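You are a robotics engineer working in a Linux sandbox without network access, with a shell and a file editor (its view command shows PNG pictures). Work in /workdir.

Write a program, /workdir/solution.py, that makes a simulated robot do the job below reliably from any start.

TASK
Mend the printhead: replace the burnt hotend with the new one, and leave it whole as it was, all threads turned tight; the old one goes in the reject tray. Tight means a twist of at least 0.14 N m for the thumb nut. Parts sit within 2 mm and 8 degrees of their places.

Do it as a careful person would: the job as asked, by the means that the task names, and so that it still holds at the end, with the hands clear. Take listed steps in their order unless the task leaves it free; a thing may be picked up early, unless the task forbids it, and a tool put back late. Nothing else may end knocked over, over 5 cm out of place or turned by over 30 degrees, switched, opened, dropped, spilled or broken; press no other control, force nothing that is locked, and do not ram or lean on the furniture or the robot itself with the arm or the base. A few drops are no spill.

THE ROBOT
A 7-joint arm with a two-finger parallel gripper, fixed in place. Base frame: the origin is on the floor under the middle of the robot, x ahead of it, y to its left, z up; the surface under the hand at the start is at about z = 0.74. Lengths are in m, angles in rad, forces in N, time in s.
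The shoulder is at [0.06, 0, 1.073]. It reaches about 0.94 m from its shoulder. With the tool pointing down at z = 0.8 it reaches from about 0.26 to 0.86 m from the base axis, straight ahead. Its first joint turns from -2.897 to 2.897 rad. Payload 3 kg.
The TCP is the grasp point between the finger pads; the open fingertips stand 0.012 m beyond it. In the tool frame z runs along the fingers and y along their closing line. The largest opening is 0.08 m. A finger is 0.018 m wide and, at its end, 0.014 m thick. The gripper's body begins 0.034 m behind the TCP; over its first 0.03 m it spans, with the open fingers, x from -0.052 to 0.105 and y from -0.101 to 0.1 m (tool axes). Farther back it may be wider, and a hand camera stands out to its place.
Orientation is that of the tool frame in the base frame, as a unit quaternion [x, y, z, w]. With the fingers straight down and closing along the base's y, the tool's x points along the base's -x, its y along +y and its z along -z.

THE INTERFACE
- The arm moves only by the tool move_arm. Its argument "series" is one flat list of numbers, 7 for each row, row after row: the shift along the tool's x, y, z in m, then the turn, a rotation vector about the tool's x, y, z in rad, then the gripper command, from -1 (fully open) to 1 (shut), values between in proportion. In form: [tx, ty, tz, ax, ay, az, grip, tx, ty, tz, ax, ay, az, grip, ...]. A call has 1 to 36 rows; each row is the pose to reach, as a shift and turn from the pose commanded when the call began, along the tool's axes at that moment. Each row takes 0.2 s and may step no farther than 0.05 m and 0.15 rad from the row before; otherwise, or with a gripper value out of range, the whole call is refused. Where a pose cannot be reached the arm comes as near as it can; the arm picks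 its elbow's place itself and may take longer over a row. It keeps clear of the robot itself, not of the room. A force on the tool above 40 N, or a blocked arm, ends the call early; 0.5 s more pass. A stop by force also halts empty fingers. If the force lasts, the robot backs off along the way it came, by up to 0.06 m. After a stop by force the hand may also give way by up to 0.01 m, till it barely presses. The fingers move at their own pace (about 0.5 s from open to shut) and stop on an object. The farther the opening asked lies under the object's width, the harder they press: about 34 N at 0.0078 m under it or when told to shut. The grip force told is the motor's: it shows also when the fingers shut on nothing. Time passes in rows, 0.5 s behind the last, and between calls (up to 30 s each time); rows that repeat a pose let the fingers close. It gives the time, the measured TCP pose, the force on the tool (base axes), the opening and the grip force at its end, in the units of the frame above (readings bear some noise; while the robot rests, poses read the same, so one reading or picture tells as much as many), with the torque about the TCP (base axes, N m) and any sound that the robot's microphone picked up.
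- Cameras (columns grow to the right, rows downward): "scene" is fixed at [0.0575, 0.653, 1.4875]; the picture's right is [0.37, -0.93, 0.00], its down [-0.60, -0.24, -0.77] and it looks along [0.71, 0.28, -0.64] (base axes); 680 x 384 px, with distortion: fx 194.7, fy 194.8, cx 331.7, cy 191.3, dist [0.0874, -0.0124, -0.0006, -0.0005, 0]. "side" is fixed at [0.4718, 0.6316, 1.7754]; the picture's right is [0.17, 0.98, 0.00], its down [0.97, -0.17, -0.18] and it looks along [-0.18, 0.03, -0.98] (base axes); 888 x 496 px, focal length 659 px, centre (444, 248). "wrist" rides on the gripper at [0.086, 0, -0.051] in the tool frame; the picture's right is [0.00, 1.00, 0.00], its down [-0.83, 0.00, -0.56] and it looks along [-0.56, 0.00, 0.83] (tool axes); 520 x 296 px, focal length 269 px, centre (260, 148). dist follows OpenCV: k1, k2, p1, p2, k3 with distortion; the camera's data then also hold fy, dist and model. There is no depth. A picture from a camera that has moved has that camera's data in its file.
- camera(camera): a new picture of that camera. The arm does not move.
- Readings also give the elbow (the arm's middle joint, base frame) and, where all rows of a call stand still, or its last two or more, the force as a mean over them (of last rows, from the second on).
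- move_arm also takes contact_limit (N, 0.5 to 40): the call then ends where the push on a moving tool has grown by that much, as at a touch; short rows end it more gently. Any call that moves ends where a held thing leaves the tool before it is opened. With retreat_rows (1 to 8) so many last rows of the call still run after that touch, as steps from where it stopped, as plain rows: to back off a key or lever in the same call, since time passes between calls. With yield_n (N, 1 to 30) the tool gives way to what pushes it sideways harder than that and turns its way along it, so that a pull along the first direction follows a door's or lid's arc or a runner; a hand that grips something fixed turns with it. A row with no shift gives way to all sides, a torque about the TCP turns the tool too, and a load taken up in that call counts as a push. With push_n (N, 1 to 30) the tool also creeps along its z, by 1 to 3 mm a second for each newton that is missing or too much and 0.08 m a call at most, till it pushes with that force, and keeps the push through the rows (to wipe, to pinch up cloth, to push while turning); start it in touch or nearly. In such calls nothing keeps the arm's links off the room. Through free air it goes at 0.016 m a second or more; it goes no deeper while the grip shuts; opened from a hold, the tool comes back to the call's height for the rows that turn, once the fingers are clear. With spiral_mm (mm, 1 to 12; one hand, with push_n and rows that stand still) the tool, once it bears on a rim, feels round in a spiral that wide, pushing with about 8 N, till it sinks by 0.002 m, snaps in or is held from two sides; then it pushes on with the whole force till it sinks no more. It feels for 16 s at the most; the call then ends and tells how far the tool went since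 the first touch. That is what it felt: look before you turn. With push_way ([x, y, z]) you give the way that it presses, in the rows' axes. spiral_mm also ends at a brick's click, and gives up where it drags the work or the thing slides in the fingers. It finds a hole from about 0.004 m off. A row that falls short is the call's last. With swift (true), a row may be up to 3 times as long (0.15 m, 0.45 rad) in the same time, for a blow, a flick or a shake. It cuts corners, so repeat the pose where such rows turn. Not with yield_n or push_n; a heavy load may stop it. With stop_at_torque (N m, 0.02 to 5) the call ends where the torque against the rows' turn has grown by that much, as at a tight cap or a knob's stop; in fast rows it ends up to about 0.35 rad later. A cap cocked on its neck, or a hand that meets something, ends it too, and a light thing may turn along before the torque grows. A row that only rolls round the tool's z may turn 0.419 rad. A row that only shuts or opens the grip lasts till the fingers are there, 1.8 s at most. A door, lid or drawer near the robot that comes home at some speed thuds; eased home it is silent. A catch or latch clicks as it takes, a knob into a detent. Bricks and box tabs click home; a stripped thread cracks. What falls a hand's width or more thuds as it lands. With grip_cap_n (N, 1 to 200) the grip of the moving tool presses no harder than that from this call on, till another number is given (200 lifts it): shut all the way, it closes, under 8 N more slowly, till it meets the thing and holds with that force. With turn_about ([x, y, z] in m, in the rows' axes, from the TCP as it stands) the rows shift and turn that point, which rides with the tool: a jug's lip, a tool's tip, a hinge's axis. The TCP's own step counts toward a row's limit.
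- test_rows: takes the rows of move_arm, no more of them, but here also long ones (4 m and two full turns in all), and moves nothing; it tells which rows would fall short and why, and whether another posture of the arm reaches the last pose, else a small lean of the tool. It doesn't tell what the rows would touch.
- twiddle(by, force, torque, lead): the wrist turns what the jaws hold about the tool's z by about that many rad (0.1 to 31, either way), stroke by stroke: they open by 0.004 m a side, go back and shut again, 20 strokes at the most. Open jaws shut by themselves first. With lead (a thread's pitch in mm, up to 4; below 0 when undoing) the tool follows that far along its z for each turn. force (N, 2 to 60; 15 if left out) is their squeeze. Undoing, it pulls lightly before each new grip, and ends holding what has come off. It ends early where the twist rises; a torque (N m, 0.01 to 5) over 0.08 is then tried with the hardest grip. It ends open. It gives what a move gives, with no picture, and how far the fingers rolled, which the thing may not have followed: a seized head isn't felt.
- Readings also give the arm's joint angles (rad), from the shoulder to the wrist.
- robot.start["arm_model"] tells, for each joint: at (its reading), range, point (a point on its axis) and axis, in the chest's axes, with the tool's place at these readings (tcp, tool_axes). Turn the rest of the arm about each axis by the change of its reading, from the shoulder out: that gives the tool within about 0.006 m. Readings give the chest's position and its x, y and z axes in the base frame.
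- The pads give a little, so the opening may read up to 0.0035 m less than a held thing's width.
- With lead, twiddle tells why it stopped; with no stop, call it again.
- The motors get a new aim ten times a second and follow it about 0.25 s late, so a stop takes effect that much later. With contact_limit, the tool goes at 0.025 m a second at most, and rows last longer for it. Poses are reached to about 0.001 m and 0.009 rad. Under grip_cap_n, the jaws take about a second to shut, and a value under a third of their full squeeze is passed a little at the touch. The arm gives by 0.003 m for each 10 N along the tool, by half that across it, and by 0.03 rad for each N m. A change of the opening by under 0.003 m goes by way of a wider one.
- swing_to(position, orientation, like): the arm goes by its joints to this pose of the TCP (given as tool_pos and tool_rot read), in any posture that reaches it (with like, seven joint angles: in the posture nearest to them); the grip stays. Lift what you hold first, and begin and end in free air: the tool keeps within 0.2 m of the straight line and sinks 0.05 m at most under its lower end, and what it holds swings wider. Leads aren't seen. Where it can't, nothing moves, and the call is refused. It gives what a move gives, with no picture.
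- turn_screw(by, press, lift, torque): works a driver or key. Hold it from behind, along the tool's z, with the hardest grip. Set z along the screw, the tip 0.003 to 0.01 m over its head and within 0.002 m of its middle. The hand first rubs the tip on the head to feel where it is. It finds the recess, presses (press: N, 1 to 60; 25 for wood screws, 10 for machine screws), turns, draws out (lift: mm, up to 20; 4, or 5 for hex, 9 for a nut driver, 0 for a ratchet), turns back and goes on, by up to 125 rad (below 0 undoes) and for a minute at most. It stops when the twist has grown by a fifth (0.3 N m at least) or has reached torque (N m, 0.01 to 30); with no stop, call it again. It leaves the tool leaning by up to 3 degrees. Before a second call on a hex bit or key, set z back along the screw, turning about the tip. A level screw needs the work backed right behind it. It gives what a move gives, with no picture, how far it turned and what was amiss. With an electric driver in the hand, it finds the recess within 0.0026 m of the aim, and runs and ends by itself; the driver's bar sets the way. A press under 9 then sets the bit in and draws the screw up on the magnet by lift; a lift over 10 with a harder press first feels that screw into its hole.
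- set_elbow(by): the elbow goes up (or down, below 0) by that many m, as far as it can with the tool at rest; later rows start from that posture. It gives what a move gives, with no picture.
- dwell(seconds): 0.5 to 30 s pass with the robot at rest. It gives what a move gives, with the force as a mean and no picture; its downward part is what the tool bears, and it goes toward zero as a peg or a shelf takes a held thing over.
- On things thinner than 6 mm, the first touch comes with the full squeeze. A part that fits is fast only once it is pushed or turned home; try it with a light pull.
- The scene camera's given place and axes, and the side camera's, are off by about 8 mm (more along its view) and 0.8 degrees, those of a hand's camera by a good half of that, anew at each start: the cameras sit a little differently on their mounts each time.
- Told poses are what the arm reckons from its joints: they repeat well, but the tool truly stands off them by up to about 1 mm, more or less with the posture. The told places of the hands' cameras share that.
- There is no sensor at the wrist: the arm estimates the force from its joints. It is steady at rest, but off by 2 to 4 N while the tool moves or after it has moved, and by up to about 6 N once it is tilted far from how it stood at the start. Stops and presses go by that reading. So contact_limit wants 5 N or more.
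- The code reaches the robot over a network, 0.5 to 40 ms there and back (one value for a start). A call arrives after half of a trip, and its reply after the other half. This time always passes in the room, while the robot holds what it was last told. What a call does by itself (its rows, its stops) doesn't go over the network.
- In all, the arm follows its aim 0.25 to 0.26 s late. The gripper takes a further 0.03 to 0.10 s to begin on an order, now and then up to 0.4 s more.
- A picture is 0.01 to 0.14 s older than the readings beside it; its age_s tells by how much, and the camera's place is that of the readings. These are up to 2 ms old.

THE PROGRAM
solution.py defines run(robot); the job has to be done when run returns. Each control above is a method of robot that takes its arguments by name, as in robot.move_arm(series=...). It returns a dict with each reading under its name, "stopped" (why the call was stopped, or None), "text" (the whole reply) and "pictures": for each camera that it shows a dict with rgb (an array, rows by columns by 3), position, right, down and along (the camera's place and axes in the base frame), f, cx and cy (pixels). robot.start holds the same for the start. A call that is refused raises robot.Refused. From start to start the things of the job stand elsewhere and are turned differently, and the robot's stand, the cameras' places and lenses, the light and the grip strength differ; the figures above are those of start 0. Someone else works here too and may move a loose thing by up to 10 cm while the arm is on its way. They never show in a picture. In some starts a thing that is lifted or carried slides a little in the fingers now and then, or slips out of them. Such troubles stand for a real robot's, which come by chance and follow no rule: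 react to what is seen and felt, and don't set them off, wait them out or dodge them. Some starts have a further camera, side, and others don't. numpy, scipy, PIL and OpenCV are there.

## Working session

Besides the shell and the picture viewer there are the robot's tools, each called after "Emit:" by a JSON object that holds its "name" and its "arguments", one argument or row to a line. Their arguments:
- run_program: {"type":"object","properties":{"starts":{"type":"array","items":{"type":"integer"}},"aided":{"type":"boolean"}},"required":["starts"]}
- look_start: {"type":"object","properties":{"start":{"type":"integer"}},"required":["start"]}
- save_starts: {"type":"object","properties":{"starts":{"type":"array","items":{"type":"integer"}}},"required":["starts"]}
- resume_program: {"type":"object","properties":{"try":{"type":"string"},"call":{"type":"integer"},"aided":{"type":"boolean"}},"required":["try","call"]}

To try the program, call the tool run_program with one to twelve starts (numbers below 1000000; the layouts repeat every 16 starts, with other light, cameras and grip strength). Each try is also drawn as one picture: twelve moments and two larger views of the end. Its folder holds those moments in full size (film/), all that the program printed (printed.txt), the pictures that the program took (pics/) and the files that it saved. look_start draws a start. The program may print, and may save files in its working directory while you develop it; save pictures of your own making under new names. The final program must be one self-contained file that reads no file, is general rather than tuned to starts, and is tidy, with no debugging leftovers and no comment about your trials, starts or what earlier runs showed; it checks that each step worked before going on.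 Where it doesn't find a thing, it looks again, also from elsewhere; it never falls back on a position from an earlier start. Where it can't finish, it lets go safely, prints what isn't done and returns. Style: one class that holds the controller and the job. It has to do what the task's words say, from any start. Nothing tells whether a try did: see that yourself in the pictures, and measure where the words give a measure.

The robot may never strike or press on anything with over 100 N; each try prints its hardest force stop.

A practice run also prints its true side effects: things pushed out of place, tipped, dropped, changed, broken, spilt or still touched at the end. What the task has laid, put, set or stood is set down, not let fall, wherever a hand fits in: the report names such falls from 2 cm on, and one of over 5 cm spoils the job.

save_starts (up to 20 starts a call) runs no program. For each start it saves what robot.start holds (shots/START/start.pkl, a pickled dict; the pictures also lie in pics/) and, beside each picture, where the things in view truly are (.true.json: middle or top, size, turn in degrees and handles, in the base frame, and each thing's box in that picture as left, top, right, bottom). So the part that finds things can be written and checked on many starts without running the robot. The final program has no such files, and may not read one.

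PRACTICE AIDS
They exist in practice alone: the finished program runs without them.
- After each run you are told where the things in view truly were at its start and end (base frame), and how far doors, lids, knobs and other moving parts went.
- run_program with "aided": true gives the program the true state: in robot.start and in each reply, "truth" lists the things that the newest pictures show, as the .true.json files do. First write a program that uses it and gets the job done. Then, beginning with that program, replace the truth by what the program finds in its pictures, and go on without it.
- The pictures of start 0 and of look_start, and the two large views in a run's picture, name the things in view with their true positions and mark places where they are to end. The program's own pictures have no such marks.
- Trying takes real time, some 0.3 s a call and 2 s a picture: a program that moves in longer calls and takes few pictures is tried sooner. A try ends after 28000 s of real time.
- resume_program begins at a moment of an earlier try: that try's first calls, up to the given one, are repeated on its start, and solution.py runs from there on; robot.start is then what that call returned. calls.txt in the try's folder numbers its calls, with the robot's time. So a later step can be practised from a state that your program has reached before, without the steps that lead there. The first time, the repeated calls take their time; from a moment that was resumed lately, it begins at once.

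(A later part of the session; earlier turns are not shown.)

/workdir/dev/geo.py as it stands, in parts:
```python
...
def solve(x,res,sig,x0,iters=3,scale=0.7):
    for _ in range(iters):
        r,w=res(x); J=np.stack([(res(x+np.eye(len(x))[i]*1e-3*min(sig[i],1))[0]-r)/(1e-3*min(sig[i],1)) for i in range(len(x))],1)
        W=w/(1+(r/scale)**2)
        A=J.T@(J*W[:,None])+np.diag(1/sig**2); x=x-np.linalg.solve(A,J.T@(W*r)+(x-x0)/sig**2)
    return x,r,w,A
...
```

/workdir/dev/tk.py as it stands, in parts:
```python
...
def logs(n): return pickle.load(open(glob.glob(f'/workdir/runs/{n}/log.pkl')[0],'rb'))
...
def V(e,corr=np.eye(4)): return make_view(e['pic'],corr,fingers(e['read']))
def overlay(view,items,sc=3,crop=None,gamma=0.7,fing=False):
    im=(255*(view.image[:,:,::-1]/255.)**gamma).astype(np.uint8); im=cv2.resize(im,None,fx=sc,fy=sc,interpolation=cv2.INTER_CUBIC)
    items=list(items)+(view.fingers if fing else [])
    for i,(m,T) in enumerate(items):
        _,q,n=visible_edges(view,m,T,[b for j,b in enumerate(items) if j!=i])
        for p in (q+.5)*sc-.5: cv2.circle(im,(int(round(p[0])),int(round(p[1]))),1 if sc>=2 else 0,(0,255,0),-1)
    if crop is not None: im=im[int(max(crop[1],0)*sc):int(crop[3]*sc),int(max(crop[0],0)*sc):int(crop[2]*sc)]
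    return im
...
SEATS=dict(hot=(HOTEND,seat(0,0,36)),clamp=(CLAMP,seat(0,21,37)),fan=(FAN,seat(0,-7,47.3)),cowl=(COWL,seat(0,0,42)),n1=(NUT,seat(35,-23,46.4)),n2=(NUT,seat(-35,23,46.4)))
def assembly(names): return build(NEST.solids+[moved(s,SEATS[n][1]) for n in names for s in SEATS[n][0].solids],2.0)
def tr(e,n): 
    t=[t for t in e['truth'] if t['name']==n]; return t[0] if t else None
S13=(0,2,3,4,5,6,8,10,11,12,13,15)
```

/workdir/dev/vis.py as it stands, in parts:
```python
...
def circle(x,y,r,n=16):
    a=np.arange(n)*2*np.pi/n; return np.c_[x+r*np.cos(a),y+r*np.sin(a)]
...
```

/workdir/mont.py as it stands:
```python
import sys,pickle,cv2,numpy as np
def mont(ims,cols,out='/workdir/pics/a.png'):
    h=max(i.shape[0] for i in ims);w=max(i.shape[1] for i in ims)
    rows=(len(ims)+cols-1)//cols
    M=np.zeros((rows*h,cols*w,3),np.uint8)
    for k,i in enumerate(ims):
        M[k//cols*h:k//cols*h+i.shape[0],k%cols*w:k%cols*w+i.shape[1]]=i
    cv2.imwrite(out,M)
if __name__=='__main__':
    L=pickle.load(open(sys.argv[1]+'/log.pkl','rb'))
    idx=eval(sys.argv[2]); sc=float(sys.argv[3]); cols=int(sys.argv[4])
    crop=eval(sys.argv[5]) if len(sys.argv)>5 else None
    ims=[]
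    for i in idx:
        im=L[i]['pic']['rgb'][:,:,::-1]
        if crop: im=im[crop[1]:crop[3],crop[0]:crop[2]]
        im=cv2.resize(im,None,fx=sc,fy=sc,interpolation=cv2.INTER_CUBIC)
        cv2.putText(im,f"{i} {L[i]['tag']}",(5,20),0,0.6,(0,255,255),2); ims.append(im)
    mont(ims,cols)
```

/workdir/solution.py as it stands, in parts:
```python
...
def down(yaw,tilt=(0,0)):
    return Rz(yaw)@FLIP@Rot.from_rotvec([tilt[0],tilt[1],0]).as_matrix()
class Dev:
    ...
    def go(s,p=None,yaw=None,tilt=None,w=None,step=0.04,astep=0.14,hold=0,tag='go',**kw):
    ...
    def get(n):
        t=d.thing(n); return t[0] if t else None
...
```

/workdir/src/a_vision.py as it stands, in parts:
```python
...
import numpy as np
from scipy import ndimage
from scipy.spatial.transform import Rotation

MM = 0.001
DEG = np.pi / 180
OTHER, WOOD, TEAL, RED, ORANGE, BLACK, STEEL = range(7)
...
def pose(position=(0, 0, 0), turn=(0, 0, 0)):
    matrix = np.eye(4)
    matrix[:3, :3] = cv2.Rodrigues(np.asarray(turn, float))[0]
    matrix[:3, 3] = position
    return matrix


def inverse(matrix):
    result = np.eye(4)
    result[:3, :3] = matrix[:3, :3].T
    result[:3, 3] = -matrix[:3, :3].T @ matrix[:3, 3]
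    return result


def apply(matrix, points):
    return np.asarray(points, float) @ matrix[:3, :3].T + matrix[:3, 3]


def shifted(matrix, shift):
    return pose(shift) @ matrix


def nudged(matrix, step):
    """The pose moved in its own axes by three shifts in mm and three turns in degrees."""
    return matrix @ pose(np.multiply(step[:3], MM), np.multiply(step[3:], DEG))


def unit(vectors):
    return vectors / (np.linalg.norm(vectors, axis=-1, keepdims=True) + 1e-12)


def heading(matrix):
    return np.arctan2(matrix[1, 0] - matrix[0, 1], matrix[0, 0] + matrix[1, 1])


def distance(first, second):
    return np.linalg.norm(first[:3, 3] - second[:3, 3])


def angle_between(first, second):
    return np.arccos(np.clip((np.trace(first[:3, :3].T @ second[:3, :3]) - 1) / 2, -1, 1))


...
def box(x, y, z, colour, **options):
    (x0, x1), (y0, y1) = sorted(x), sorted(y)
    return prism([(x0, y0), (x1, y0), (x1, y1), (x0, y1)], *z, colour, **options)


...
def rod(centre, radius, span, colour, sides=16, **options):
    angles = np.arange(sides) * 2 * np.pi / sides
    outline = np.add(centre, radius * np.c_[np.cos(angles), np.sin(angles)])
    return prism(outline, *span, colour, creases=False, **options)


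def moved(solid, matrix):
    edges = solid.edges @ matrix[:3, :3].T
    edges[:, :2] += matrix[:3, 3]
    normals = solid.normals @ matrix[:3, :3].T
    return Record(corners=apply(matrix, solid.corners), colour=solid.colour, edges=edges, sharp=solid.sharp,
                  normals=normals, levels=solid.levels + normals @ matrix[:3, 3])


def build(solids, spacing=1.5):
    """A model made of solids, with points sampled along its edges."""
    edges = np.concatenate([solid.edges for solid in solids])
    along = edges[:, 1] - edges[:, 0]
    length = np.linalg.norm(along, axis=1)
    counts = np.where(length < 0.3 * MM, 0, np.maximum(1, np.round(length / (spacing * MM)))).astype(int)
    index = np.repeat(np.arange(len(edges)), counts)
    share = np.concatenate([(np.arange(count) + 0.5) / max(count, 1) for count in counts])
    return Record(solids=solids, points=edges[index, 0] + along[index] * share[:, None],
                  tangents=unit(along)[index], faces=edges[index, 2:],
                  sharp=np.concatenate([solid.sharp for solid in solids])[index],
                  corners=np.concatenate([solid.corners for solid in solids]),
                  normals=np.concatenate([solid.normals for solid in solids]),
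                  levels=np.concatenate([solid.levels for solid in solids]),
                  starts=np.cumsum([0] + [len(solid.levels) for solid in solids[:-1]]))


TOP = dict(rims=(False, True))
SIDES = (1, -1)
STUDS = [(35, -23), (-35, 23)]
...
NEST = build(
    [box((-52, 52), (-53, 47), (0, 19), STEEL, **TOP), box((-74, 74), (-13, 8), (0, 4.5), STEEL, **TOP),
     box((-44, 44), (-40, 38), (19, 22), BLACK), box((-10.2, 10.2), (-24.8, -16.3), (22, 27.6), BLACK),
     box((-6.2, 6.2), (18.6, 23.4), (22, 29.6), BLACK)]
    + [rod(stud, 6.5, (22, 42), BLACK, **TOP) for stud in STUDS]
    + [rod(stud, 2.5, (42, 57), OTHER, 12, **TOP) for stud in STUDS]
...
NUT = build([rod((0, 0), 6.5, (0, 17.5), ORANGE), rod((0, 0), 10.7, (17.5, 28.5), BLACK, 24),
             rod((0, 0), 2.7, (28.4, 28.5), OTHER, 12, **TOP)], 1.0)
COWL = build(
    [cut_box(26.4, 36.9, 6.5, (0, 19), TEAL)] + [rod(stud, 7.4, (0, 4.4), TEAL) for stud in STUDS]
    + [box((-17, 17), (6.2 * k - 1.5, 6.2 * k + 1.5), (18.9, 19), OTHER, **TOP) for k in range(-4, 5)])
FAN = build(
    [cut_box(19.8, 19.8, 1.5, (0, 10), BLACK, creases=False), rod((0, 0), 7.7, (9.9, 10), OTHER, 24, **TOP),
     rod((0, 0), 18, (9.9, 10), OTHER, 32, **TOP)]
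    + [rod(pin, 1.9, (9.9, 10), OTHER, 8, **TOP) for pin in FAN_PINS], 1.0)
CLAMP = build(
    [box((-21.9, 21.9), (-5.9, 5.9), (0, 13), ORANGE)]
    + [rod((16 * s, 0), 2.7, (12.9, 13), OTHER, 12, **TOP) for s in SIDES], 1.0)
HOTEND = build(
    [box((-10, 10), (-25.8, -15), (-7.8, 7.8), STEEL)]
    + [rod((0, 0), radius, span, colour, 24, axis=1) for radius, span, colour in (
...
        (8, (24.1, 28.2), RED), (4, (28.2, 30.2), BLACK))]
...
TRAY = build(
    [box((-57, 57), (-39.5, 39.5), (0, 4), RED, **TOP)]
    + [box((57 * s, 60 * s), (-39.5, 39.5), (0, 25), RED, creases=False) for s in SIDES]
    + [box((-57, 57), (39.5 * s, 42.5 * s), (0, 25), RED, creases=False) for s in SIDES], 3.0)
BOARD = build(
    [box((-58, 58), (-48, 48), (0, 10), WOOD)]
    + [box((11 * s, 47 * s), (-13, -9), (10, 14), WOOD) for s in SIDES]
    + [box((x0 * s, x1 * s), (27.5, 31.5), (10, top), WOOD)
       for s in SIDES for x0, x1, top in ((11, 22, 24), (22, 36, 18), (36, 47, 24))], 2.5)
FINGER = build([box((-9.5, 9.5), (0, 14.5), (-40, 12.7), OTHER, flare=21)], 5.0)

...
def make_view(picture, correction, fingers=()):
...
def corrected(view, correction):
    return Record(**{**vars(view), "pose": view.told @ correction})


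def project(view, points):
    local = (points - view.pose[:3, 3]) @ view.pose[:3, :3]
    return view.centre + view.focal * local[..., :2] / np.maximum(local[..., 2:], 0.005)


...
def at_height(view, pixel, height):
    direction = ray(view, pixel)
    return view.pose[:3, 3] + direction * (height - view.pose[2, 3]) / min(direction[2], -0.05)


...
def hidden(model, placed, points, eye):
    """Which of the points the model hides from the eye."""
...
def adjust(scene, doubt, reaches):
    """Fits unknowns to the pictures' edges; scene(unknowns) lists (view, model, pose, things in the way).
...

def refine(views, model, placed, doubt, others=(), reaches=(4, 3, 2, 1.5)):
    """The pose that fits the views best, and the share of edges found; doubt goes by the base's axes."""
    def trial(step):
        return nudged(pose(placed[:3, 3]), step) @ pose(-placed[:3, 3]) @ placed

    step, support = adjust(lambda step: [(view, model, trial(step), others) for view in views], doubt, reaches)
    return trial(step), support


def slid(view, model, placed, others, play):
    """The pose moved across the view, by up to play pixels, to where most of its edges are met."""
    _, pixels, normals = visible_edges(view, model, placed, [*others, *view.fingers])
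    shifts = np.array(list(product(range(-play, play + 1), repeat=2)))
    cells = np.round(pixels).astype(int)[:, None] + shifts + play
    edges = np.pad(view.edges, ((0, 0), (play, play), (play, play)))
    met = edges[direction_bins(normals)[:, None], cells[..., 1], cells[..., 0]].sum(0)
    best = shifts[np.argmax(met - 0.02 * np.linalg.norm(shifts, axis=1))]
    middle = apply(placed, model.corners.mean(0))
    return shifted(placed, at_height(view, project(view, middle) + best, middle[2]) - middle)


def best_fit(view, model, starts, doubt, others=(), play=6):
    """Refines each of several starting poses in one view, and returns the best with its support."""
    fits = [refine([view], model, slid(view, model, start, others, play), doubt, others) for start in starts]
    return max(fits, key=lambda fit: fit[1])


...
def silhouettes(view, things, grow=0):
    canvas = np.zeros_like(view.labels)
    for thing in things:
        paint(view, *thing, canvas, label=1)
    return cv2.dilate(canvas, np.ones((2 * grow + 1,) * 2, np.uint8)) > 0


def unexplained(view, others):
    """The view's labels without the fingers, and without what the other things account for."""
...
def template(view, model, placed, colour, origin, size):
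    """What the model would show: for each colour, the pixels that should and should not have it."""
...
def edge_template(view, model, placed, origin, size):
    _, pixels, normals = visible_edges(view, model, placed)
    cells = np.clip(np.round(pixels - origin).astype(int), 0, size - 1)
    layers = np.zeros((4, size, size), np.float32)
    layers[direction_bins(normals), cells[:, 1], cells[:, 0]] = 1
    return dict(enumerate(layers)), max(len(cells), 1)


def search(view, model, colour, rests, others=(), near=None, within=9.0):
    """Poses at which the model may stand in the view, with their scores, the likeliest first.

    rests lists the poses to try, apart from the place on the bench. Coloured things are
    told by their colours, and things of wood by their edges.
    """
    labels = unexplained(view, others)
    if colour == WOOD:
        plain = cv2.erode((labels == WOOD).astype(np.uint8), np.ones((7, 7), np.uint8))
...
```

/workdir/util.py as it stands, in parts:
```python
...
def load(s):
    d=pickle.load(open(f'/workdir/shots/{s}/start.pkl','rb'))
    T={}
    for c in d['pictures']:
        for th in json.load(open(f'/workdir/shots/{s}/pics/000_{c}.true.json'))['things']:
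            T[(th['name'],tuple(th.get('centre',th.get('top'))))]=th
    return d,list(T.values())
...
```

```bash
cd /workdir/dev && cat > t4.py <<'E'
from tk import *
ALL=assembly(SEATS); cal=pickle.load(open('cal2.pkl','rb')); out={}
def rests(z,step,span=360,roll=(0,)): return [pose((0,0,z),(0,0,a*DEG))@pose(turn=(0,r*DEG,0)) for a in np.arange(0,span,step) for r in roll]
ims=[]
for s in S13:
    L=logs(f'013_start{s}'); C,H=cal[s]
    E=[e for e in L if e['tag'] in('map',)]; vs=[V(e,C) for e in E]
    others=[(ALL,H)]; res={}
    for name,m,col,R,per in(('reject tray',TRAY,RED,rests(.74,10,180),180),('new hotend',HOTEND,RED,rests(.753,15),360),('hotend rest',BOARD,WOOD,rests(.74,6),360)):
        t=[tr(e,name) for e in L if e['truth'] and tr(e,name)][0]; t0=time.time(); best=[]
        for v in vs:
            r=search(v,m,col,R,others)
            F=[(best_fit(v,m,[T],(4,4,.1,.1,.1,5),others,3),sc) for sc,T in r[:4]]
            if F:
                (T,q),sc=max(F,key=lambda f:f[0][1]+f[1]); best.append((sc+q,sc,q,T,v))
        print(s,name,[(round(b[1],2),round(b[2],2),round((np.degrees(heading(b[3]))-t['yaw']+per/2)%per-per/2),(1000*(b[3][:2,3]-t['centre'][:2])).round().astype(int).tolist()) for b in best],round(time.time()-t0,1))
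        T=max(best,key=lambda b:b[0])[3]; others.append((m,T)); res[name]=T
    out[s]=res
    if s in(4,11):
        v=V([e for e in L if e['tag']=='hot'][1],C); ims.append(overlay(v,others[1:],3,fing=True))
pickle.dump(out,open('things.pkl','wb'))
mont(ims,1)
E
python3 t4.py
```

```text
0 reject tray [(0.83, 0.57, -1, [0, 0]), (0.89, 0.65, 0, [-2, 2]), (0.84, 0.48, -2, [-1, 1])] 1.4
0 new hotend [(0.37, 0.63, 1, [0, 0]), (0.38, 0.77, -1, [0, -1]), (0.55, 0.78, 0, [0, 0])] 1.3
0 hotend rest [(0.38, 0.68, 0, [0, 0]), (0.43, 0.68, 0, [0, 1]), (0.41, 0.73, 0, [0, 1])] 5.9
2 reject tray [(0.75, 0.59, 1, [0, 1]), (0.87, 0.65, 1, [0, 1]), (0.85, 0.53, 2, [-1, 0])] 1.5
2 new hotend [(0.5, 0.71, 2, [-2, 0]), (0.15, 0.69, 63, [581, -427]), (0.53, 0.8, -1, [-1, -1])] 1.3
2 hotend rest [(0.43, 0.77, 0, [0, 0]), (0.21, 0.59, 0, [-1, 0]), (0.24, 0.65, 1, [-1, 0])] 6.3
3 reject tray [(0.88, 0.65, 0, [0, -1]), (0.92, 0.67, 0, [0, -1]), (0.26, 0.8, 0, [0, -1])] 0.8
3 new hotend [(0.39, 0.77, -180, [-1, -1]), (0.39, 0.54, -158, [-1, 16]), (0.33, 0.69, -179, [0, -1])] 1.2
3 hotend rest [(0.47, 0.66, 0, [-1, 0]), (0.33, 0.42, 177, [-19, -12]), (0.42, 0.69, 0, [-1, 0])] 5.9
4 reject tray [(0.82, 0.56, 3, [0, -1]), (0.89, 0.61, 0, [1, -2])] 0.5
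4 new hotend [(0.76, 0.75, -1, [0, -1]), (0.54, 0.7, -1, [1, -2])] 0.6
4 hotend rest [(0.45, 0.7, 0, [0, 0]), (0.39, 0.7, 0, [-1, 1])] 2.8
5 reject tray [(0.85, 0.55, 2, [-1, 1]), (0.89, 0.59, 0, [-1, -2]), (0.95, 0.52, 1, [-1, 0])] 0.7
5 new hotend [(0.34, 0.68, -1, [-1, -1]), (0.3, 0.47, -174, [5, -13]), (0.43, 0.61, 0, [-1, -1])] 1.0
5 hotend rest [(0.47, 0.59, 0, [0, 0]), (0.51, 0.66, 0, [0, 1]), (0.38, 0.61, 0, [-1, 1])] 5.5
6 reject tray [(0.87, 0.56, -2, [0, 0]), (0.87, 0.55, -2, [0, -3]), (0.23, 0.74, 2, [-1, -1])] 0.7
6 new hotend [(0.43, 0.75, 1, [-2, -1]), (0.61, 0.8, 1, [-2, -3]), (0.57, 0.83, 2, [-2, -2])] 1.3
6 hotend rest [(0.44, 0.7, 0, [-2, 1]), (0.42, 0.69, 0, [-1, 0]), (0.36, 0.66, 0, [-2, 1])] 5.8
8 reject tray [(0.81, 0.5, -3, [-1, 0]), (0.82, 0.56, 2, [-1, -2]), (0.84, 0.46, -3, [-1, 0])] 0.6
8 new hotend [(0.3, 0.35, -62, [17, 155]), (0.48, 0.62, 1, [-2, -2]), (0.61, 0.61, 0, [-1, 0])] 0.9
8 hotend rest [(0.34, 0.53, 0, [0, 0]), (0.43, 0.59, 0, [-1, 1]), (0.35, 0.53, 0, [0, 0])] 5.3
10 reject tray [(0.85, 0.6, 1, [0, 1]), (0.88, 0.6, 0, [2, -1]), (0.88, 0.55, 2, [-1, 0])] 0.7
10 new hotend [(0.64, 0.72, 2, [2, 2]), (0.52, 0.76, 0, [-3, 5]), (0.14, 0.81, -2, [-4, 3])] 1.0
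10 hotend rest [(0.29, 0.57, 0, [-1, -1]), (0.38, 0.68, 0, [-1, 0]), (0.39, 0.79, 0, [-1, -1])] 5.5
11 reject tray [(0.82, 0.52, -3, [-1, 1]), (0.87, 0.57, -1, [-1, 0]), (0.76, 0.57, 4, [-1, 0])] 0.7
11 new hotend [(0.46, 0.66, -1, [-1, -2]), (0.63, 0.6, 0, [-1, 0]), (0.65, 0.66, 10, [-1, -1])] 0.9
11 hotend rest [(0.31, 0.62, 0, [-1, 0]), (0.23, 0.69, 0, [-2, 1]), (0.22, 0.74, 0, [-2, 1])] 5.3
12 reject tray [(0.85, 0.62, 0, [-1, -2]), (0.89, 0.41, 0, [-1, -1]), (0.87, 0.51, -2, [0, 1])] 0.6
12 new hotend [(0.64, 0.68, -1, [0, -1]), (0.7, 0.67, -2, [0, -1]), (0.31, 0.32, -18, [302, 247])] 1.0
12 hotend rest [(0.3, 0.45, 0, [-1, -1]), (0.32, 0.54, 0, [-2, 0]), (0.52, 0.68, -1, [-2, -1])] 5.4
13 reject tray [(0.3, 0.62, 4, [-1, -1]), (0.85, 0.63, 1, [-1, 0]), (0.85, 0.48, -3, [-1, -1])] 0.6
13 new hotend [(0.57, 0.76, -1, [0, -1]), (0.54, 0.64, 4, [-4, 4]), (0.3, 0.38, 89, [307, 185])] 0.9
13 hotend rest [(0.22, 0.47, 0, [0, 0]), (0.37, 0.6, 0, [-2, 1]), (0.42, 0.54, 0, [-2, 0])] 4.9
15 reject tray [(0.83, 0.52, -1, [0, 0]), (0.89, 0.68, -1, [0, -1]), (0.85, 0.64, 0, [0, 0])] 0.6
15 new hotend [(0.57, 0.79, 1, [0, -2]), (0.59, 0.77, 0, [1, -2]), (0.69, 0.74, 0, [1, -1])] 0.9
15 hotend rest [(0.36, 0.73, 0, [1, 0]), (0.16, 0.65, -1, [0, 1]), (0.36, 0.63, -1, [-1, 1])] 4.8
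```

View /workdir/pics/a.png

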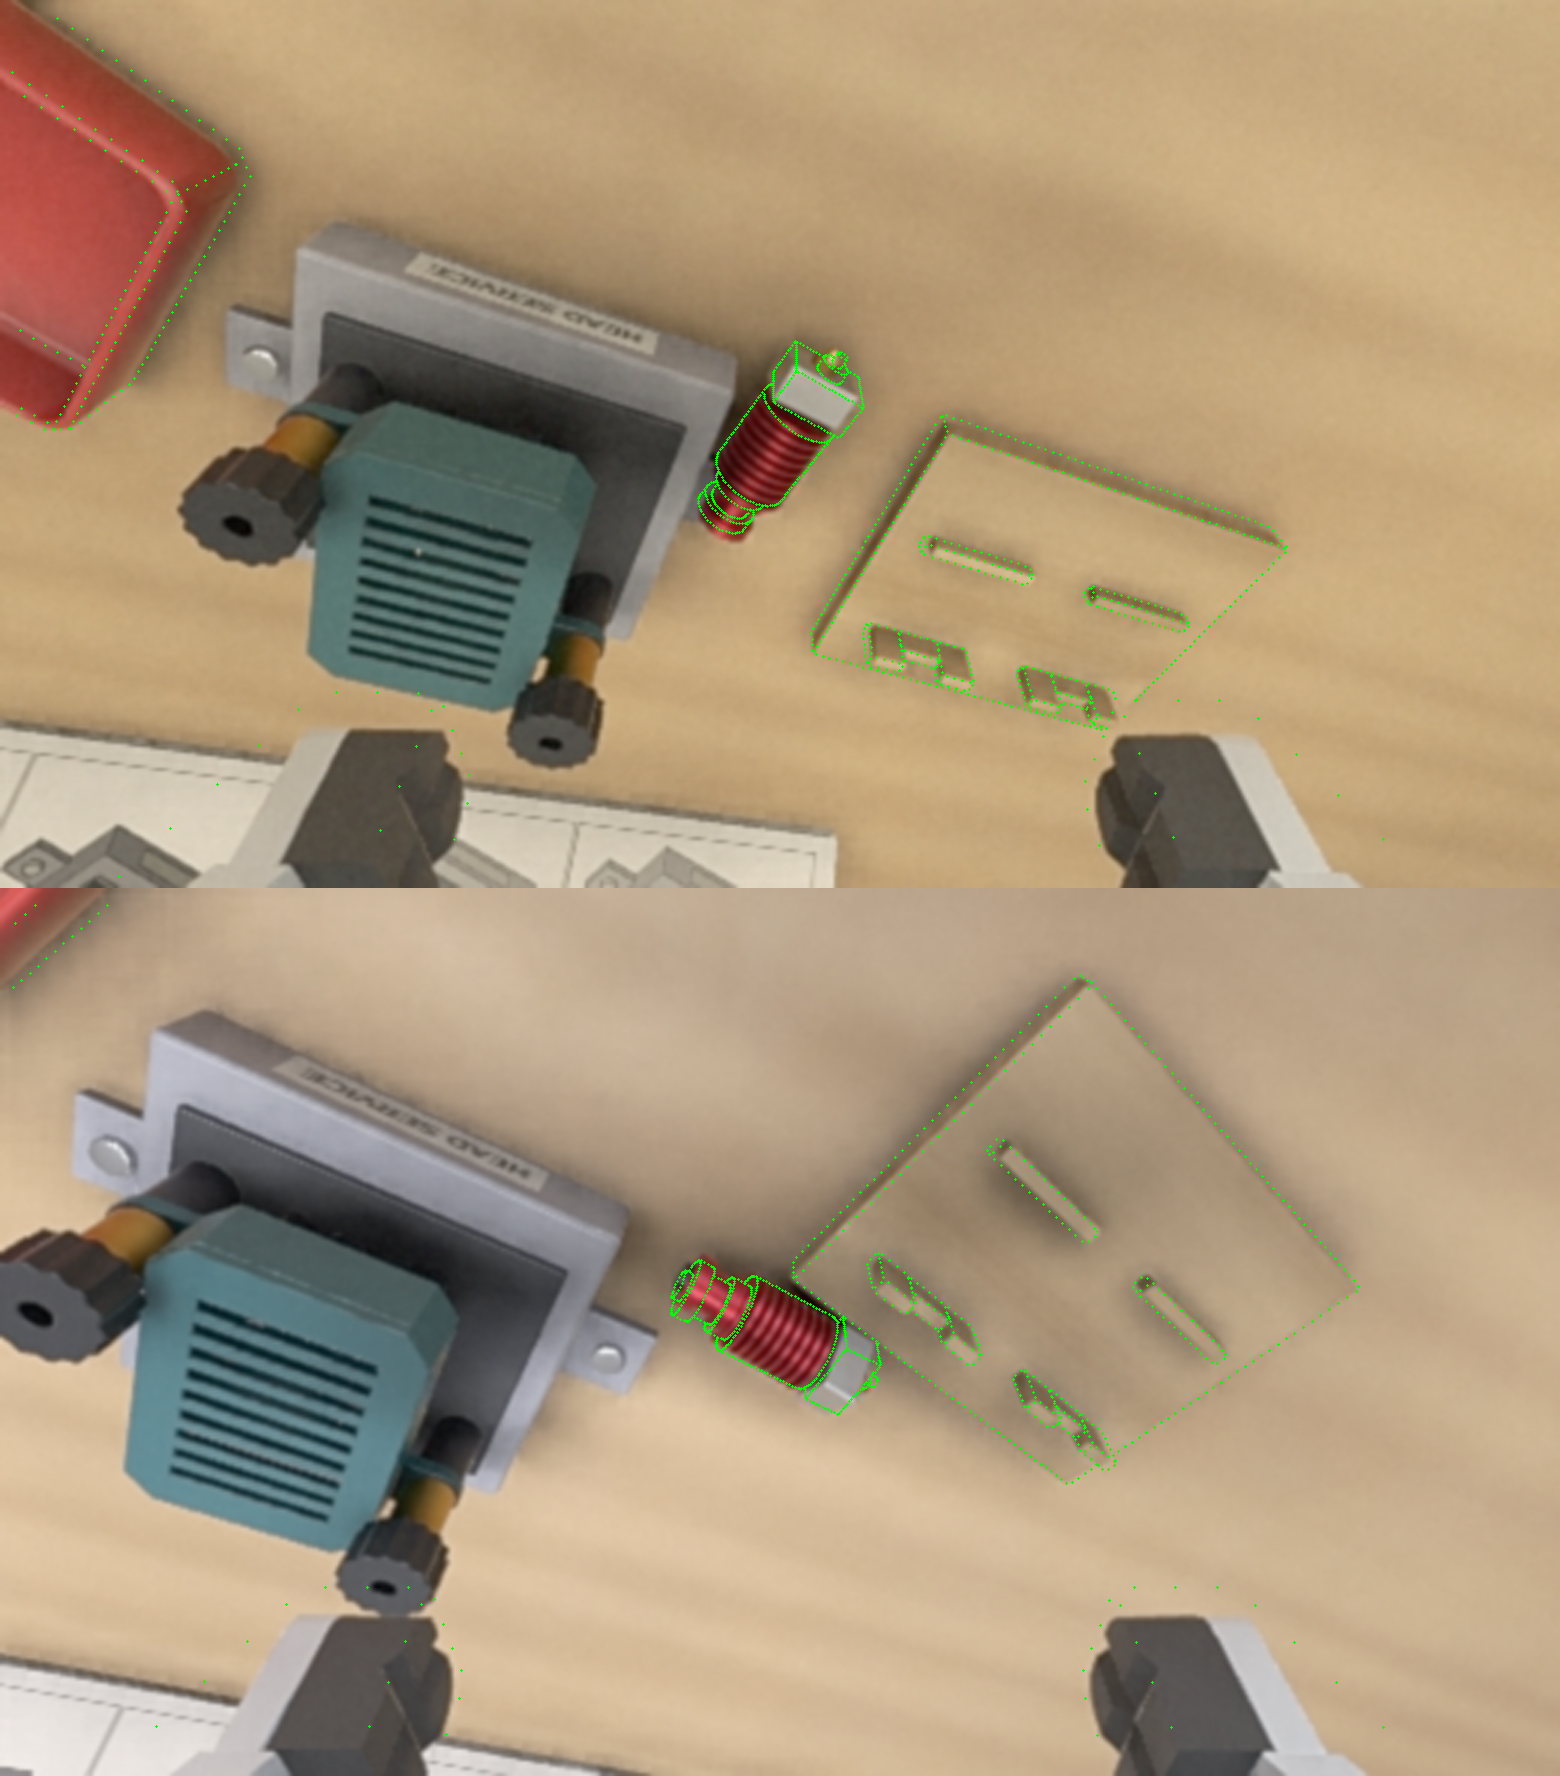

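```bash
cd /workdir && df -h . | tail -1; grep -h -A3 "stop" runs/012_start7/moves.txt | tail -8 | cut -c1-420; grep -h "stopped" runs/01[01]_start7/moves.txt | cut -c1-400 | awk -F"j7" '{print $2}' | cut -c1-260 | sort | uniq | head -12; head -5 runs/011_start7/calls.txt | cut -c1-200
```

```text
/dev/vda        252G  2.0G   80G   3% /
stops so far: 1, the hardest at 40 N
dict_keys(['stopped', 'text', 'time', 'tool_pos', 'tool_rot', 'contact_force', 'mean force', 'moment', 'width', 'gripper_force', 'joint angles', 'elbow', 'chest position', 'chest axes', 'stops so far', 'truth', 'pictures'])
go t 668.1 [0.7098, -0.0252, 0.8157] F [-2.3, 2.3, 0.3] M [-0.23, -0.22, -0.11] w 0.0203 41.2 j7 -0.855 ['mean force: [-1.67, 1.64, 0.96]']
shut Mz 0.004 sd [0.092 0.09  0.032] j7 -0.857 yaw 0.911 w 0.0203 41.4 None
    [([0.71, -0.025, 0.8], 13.0)]

 -0.853 ['mean force: [0.75, 1.76, -1.1]', 'fingers rolled: 4.102', 'strokes: 5', 'stopped: the twist at the wrist rose to the torque asked for']
 -1.412 ["stopped in row 10: the force on the tool changed by as much as was asked; the commanded pose now lies on the row's line, as far along as the tool got"]
 -2.681 ["stopped in row 12: the force on the tool changed by as much as was asked; the commanded pose now lies on the row's line, as far along as the tool got"]
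 -2.803 ["stopped in row 8: the force on the tool changed by as much as was asked; the commanded pose now lies on the row's line, as far along as the tool got"]
 -2.843 ["stopped in row 10: the force on the tool changed by as much as was asked; the commanded pose now lies on the row's line, as far along as the tool got"]
 0.021 ["stopped in row 8: the force on the tool changed by as much as was asked; the commanded pose now lies on the row's line, as far along as the tool got"]
 0.026 ["stopped in row 13: the force on the tool changed by as much as was asked; the commanded pose now lies on the row's line, as far along as the tool got"]
 0.188 ['stopped in row 10: the torque grew by the amount asked; the commanded pose is now the measured one']
 0.363 ['stopped in row 2: the force on the tool passed its limit at 40 N (the readings are from after the stop); the commanded pose is now the measured one']
1 3.1 s move_arm
2 6.1 s move_arm
3 7.4 s move_arm
4 13.3 s move_arm
5 19.2 s move_arm
```

```bash
cd /workdir && python3 - <<'E'
s=open('src/a_vision.py').read()
s=s.replace('''CLAMP = build(
    [box((-21.9, 21.9), (-5.9, 5.9), (0, 13), ORANGE)]
    + [rod((16 * s, 0), 2.7, (12.9, 13), OTHER, 12, **TOP) for s in SIDES], 1.0)
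HOTEND = build(
    [box((-10, 10), (-25.8, -15), (-7.8, 7.8), STEEL)]
    + [rod((0, 0), radius, span, colour, 24, axis=1) for radius, span, colour in (
        (3.7, (-29, -25.8), ORANGE), (11, (-12, 13), RED), (8, (13, 18.2), RED), (6, (18.2, 24.1), RED),
        (8, (24.1, 28.2), RED), (4, (28.2, 30.2), BLACK))]
    + [rod((0, 0), 1.5, (-32, -29), ORANGE, 8, axis=1)], 1.0)
TRAY = build(
    [box((-57, 57), (-39.5, 39.5), (0, 4), RED, **TOP)]
    + [box((57 * s, 60 * s), (-39.5, 39.5), (0, 25), RED, creases=False) for s in SIDES]
    + [box((-57, 57), (39.5 * s, 42.5 * s), (0, 25), RED, creases=False) for s in SIDES], 3.0)
''','''CLAMP = build(
    [box((-9, 9), (-5.9, 5.9), (5.5, 13), ORANGE, creases=False)]
    + [box((9 * s, 21.9 * s), (-5.9, 5.9), (0, 13), ORANGE) for s in SIDES]
    + [rod((16 * s, 0), 2.7, (0, 13), OTHER, 12) for s in SIDES], 1.0)
NEW_HOTEND = build(
    [box((-10, 10), (-25.8, -15), (-7.8, 7.8), STEEL), rod((0, 0), 1.5, (-32, -29), ORANGE, 8, axis=1)]
    + [rod((0, 0), radius, span, colour, 24, axis=1) for radius, span, colour in (
        (3.7, (-29, -25.8), ORANGE), (11, (-12, 13), RED), (8, (13, 18.2), RED), (6, (18.2, 24.1), RED),
        (8, (24.1, 28.2), RED), (4, (28.2, 30.2), BLACK))], 1.0)
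BURNT_HOTEND = build([Record(**{**vars(solid), "colour": BLACK}) for solid in NEW_HOTEND.solids], 1.0)
TRAY = build(
    [box((-57, 57), (-39.5, 39.5), (0, 4), RED, rims=(False, False), creases=False)]
    + [box((57 * s, 60 * s), (-39.5, 39.5), (3, 25), RED, creases=False, **TOP) for s in SIDES]
    + [box((-57, 57), (39.5 * s, 42.5 * s), (3, 25), RED, creases=False, **TOP) for s in SIDES], 3.0)
''')
s=s.replace('''FINGER = build([box((-9.5, 9.5), (0, 14.5), (-40, 12.7), OTHER, flare=21)], 5.0)''','''FINGER = build([box((-9, 9), (0, 14), (-34, 11.5), OTHER, flare=18), box((-11, 11), (0, 40), (-40, -12), OTHER)])''')
s=s.replace('''                  corners=np.concatenate([solid.corners for solid in solids]),
''','''                  corners=corners, middle=(corners.min(0) + corners.max(0)) / 2,
''').replace('''    return Record(solids=solids, points''','''    corners = np.concatenate([solid.corners for solid in solids])
    return Record(solids=solids, points''').replace("middle = apply(placed, model.corners.mean(0))","middle = apply(placed, model.middle)")
s=s.replace('''def refine(views, model, placed, doubt, others=(), reaches=(4, 3, 2, 1.5)):
    """The pose that fits the views best, and the share of edges found; doubt goes by the base's axes."""
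    def trial(step):
        return nudged(pose(placed[:3, 3]), step) @ pose(-placed[:3, 3]) @ placed
''','''def refine(views, model, placed, doubt, others=(), reaches=(4, 3, 2, 1.5), axes=None):
    """The pose that fits the views best, and the share of edges found.

    doubt holds three shifts in mm and three turns in degrees, along the base's axes or the given ones.
    """
    axes = pose(apply(placed, model.middle)) if axes is None else axes

    def trial(step):
        return nudged(axes, step) @ inverse(axes) @ placed
''')
a=s.index("def search(")
s=s[:a]+'''def colour_maps(labels):
    maps = {label: (labels == label).astype(np.float32) for label in range(WOOD, STEEL + 1)}
    maps[BLACK] += 0.5 * maps[STEEL]
    return maps


def likeness(view, maps, thing, placed, anchor, play):
    """How well the thing's template matches the maps at best, and at which pixel near the anchor."""
    reach = np.abs(project(view, apply(placed, thing.model.corners)) - anchor).max()
    half = int(min(reach, 250)) + 6
    size = 2 * half + 1
    if thing.colour == WOOD:
        layers, area = edge_template(view, thing.model, placed, anchor - half, size)
    else:
        layers, area = template(view, thing.model, placed, thing.colour, anchor - half, size)
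    window = np.array([[1, 0, half + play - anchor[0]], [0, 1, half + play - anchor[1]]], float)
    scores = sum(cv2.matchTemplate(cv2.warpAffine(maps[key], window, (size + 2 * play,) * 2, flags=cv2.INTER_NEAREST),
                                   layer, cv2.TM_CCORR) for key, layer in layers.items())
    _, score, _, corner = cv2.minMaxLoc(scores)
    return score / area, anchor + corner - play


def agreement(view, thing, placed, others):
    """How well the view's colours bear out that the thing stands at this pose, from -1 to 1."""
    anchor = np.round(project(view, apply(placed, thing.model.middle))).astype(int)
    return likeness(view, colour_maps(unexplained(view, others)), thing, placed, anchor, 1)[0]


def search(view, thing, rests, others=(), near=None, within=np.inf):
    """Poses at which the thing may stand in the view, each with its score, the likeliest first.

    rests lists the poses to try, apart from the place on the bench. Coloured things are
    told by their colours, and things of wood by their edges.
    """
    labels = unexplained(view, others)
    if thing.colour == WOOD:
        maps = view.edges * cv2.erode((labels == WOOD).astype(np.uint8), np.ones((7, 7), np.uint8))
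        evidence = maps.sum(0)
    else:
        maps = colour_maps(labels)
        evidence = (labels == thing.colour).astype(np.float32)
    core = np.concatenate([solid.corners for solid in thing.model.solids if solid.colour == thing.colour])
    middle = (core.min(0) + core.max(0)) / 2
    height = apply(rests[0], middle)[2]
    scale = view.focal / np.linalg.norm(at_height(view, view.centre, height) - view.pose[:3, 3])
    spread = 0.35 * scale * np.linalg.norm(core - middle, axis=1).max()
    blobs = cv2.GaussianBlur(evidence, (0, 0), spread) - 0.8 * cv2.GaussianBlur(evidence, (0, 0), 2.5 * spread)
    peaks = np.argwhere((blobs == ndimage.maximum_filter(blobs, int(2 * spread) + 3)) & (blobs > 0.01))[:, ::-1]
    anchors = [pixel for pixel in sorted(peaks, key=lambda pixel: -blobs[pixel[1], pixel[0]])
               if near is None or np.linalg.norm(at_height(view, pixel, height)[:2] - near[:2]) < within]
    results = []
    for anchor, rest in product(anchors[:4], rests):
        centre = apply(rest, middle)
        placed = shifted(rest, at_height(view, anchor, centre[2]) - centre)
        score, pixel = likeness(view, maps, thing, placed, anchor, int(1.6 * spread) + 3)
        results.append((score, shifted(rest, at_height(view, pixel, centre[2]) - centre)))
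    return sorted(results, key=lambda result: -result[0])


def recognise(view, thing, rests, others=(), near=None, within=np.inf):
    """The best supported of the likeliest poses, with a merit of up to 2; no pose where nothing fits."""
    best = (0.0, None)
    for score, start in search(view, thing, rests, others, near, within)[:6]:
        placed, support = best_fit(view, thing.model, [start], (5, 5, 1, 1, 1, 6), others, 3)
        if score > 0.2 and support > 0.35 and score + support > best[0]:
            best = (score + support, placed)
    return best


def crossing(views, points):
    """Where the lines of sight to the points, one for each view, come closest to each other."""
    eyes = [view.pose[:3, 3] for view in views]
    planes = [np.eye(3) - np.outer(*[unit(point - eye)] * 2) for eye, point in zip(eyes, points)]
    weak = 1e-3 * np.eye(3)
    return np.linalg.solve(sum(planes) + weak, sum(p @ eye for p, eye in zip(planes, eyes)) + weak @ points[0])
'''
s=s.replace("from scipy import ndimage\n","from scipy import ndimage\nfrom scipy.optimize import least_squares\n")
open('src/a_vision.py','w').write(s)
E
cat > src/b_plan.py <<'E'


# ---------------------------------------------------------------- the arm and the hand

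BENCH = 0.74
SHOULDER = np.array([0.06, 0.0, 1.073])
WRIST_ROLL = (-3.35, 1.8)
TIP = 12.7 * MM
WIDEST = 0.08
DOWN = pose(turn=(0, np.pi, 0))
HALF_TURN = pose(turn=(0, 0, np.pi))
CAMERA = np.array([0.086, 0.0, -0.05])
SIGHT = np.array([-0.56, 0.0, 0.83])


def grid(*spans):
    return np.stack(np.meshgrid(*spans), -1).reshape(-1, len(spans))


def ring(radius, z):
    return [(radius * np.cos(a), radius * np.sin(a), z) for a in np.arange(0, 2 * np.pi, 0.2)]


HAND = MM * np.concatenate(
    [grid(np.linspace(-33, 33, 9), np.linspace(-103, 103, 25), [-34]),
     grid([-33, 33], np.linspace(-103, 103, 9), [-65, -100]), grid([-52], [-30, 0, 30], [-45, -100]),
     grid(np.linspace(40, 106, 9), np.linspace(-18, 18, 5), [-34]), grid([106], [-18, 18], [-75]),
     ring(90, -130), ring(90, -210)])


def finger_points(width, opening):
    """Points on the fingers' lower faces, over their whole way from the opening to the width."""
    across = np.linspace(-9 * MM, 9 * MM, 7)
    ends = grid(across, np.linspace(width / 2, opening / 2 + 14 * MM, 8), [TIP])
    backs = grid(across, [opening / 2 + 14 * MM], np.linspace(-0.034, TIP, 9))
    backs[:, 1] += 0.4 * (TIP - backs[:, 2])
    finger = np.r_[ends, backs]
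    return np.r_[finger, finger * [1, -1, 1]]


def tool_pose(state):
    """The pose for a state: position, yaw about the vertical, and tilt about the tool's x and y."""
    return pose(state[:3], (0, 0, state[3])) @ DOWN @ pose(turn=(state[4], state[5], 0))


def wrist_of(tool):
    return tool[:3, 3] - 0.207 * tool[:3, 2] - SHOULDER


def bearing_of(tool):
    wrist = wrist_of(tool)
    return np.arctan2(wrist[1], wrist[0])


def wrist_roll(tool):
    middle = np.mean(WRIST_ROLL)
    return middle + (bearing_of(tool) - heading(tool @ DOWN) - middle + np.pi) % (2 * np.pi) - np.pi


def tool_state(tool):
    yaw = bearing_of(tool) - wrist_roll(tool)
    tilt = cv2.Rodrigues((DOWN @ pose(turn=(0, 0, -yaw)) @ tool)[:3, :3].copy())[0].ravel()
    return np.r_[tool[:3, 3], yaw, tilt[:2]]


def reachable(tool, limit=0.712):
    wrist = wrist_of(tool)
    along = wrist @ tool[:3, 2]
    stretch = np.hypot(along, np.linalg.norm(wrist - along * tool[:3, 2]) - 0.088)
    return (stretch < limit and np.hypot(*wrist[:2]) > 0.3
            and WRIST_ROLL[0] < wrist_roll(tool) < WRIST_ROLL[1])


def lean_of(tool):
    return np.arccos(np.clip(-tool[2, 2], -1, 1))


def backed(tool, length):
    return tool @ pose((0, 0, -length))


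def raised(tool, height):
    return shifted(tool, (0, 0, height))


# ---------------------------------------------------------------- the height map, in the head's frame

MAP_X = np.arange(-450, 450) * MM
MAP_Y = np.arange(-400, 350) * MM


def map_cells(points):
    columns = np.clip(np.round((points[..., 0] - MAP_X[0]) / MM).astype(int), 0, len(MAP_X) - 1)
    rows = np.clip(np.round((points[..., 1] - MAP_Y[0]) / MM).astype(int), 0, len(MAP_Y) - 1)
    return rows, columns


def disc(radius):
    return cv2.getStructuringElement(cv2.MORPH_ELLIPSE, (2 * radius + 1,) * 2)


def chart_bench(views, head, things):
    """Heights of all but the known things: none on bare wood, a slope for the leaflet, a step elsewhere."""
    points = apply(head, grid(MAP_X, MAP_Y, [0.0])).reshape(len(MAP_Y), len(MAP_X), 3)
    bare = np.zeros(points.shape[:2], bool)
    paper = np.zeros_like(bare)
    for view in views:
        known, covered = silhouettes(view, things, 4), silhouettes(view, view.fingers, 5)
        wood = cv2.morphologyEx(((view.labels == WOOD) | known).astype(np.uint8), cv2.MORPH_CLOSE, disc(1))
        sheet = cv2.morphologyEx(((view.labels == STEEL) & ~known & ~covered).astype(np.uint8),
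                                 cv2.MORPH_OPEN, disc(3))
        pixels = project(view, points).astype(np.float32)
        bare |= cv2.remap(cv2.erode(wood * ~covered, disc(1)), pixels, None, cv2.INTER_NEAREST) > 0
        paper |= cv2.remap(sheet, pixels, None, cv2.INTER_NEAREST) > 0
    behind = np.maximum.accumulate(paper & (MAP_Y > 0.03)[:, None], axis=0).astype(np.uint8)
    behind = cv2.morphologyEx(behind, cv2.MORPH_CLOSE, np.ones((1, 121), np.uint8))
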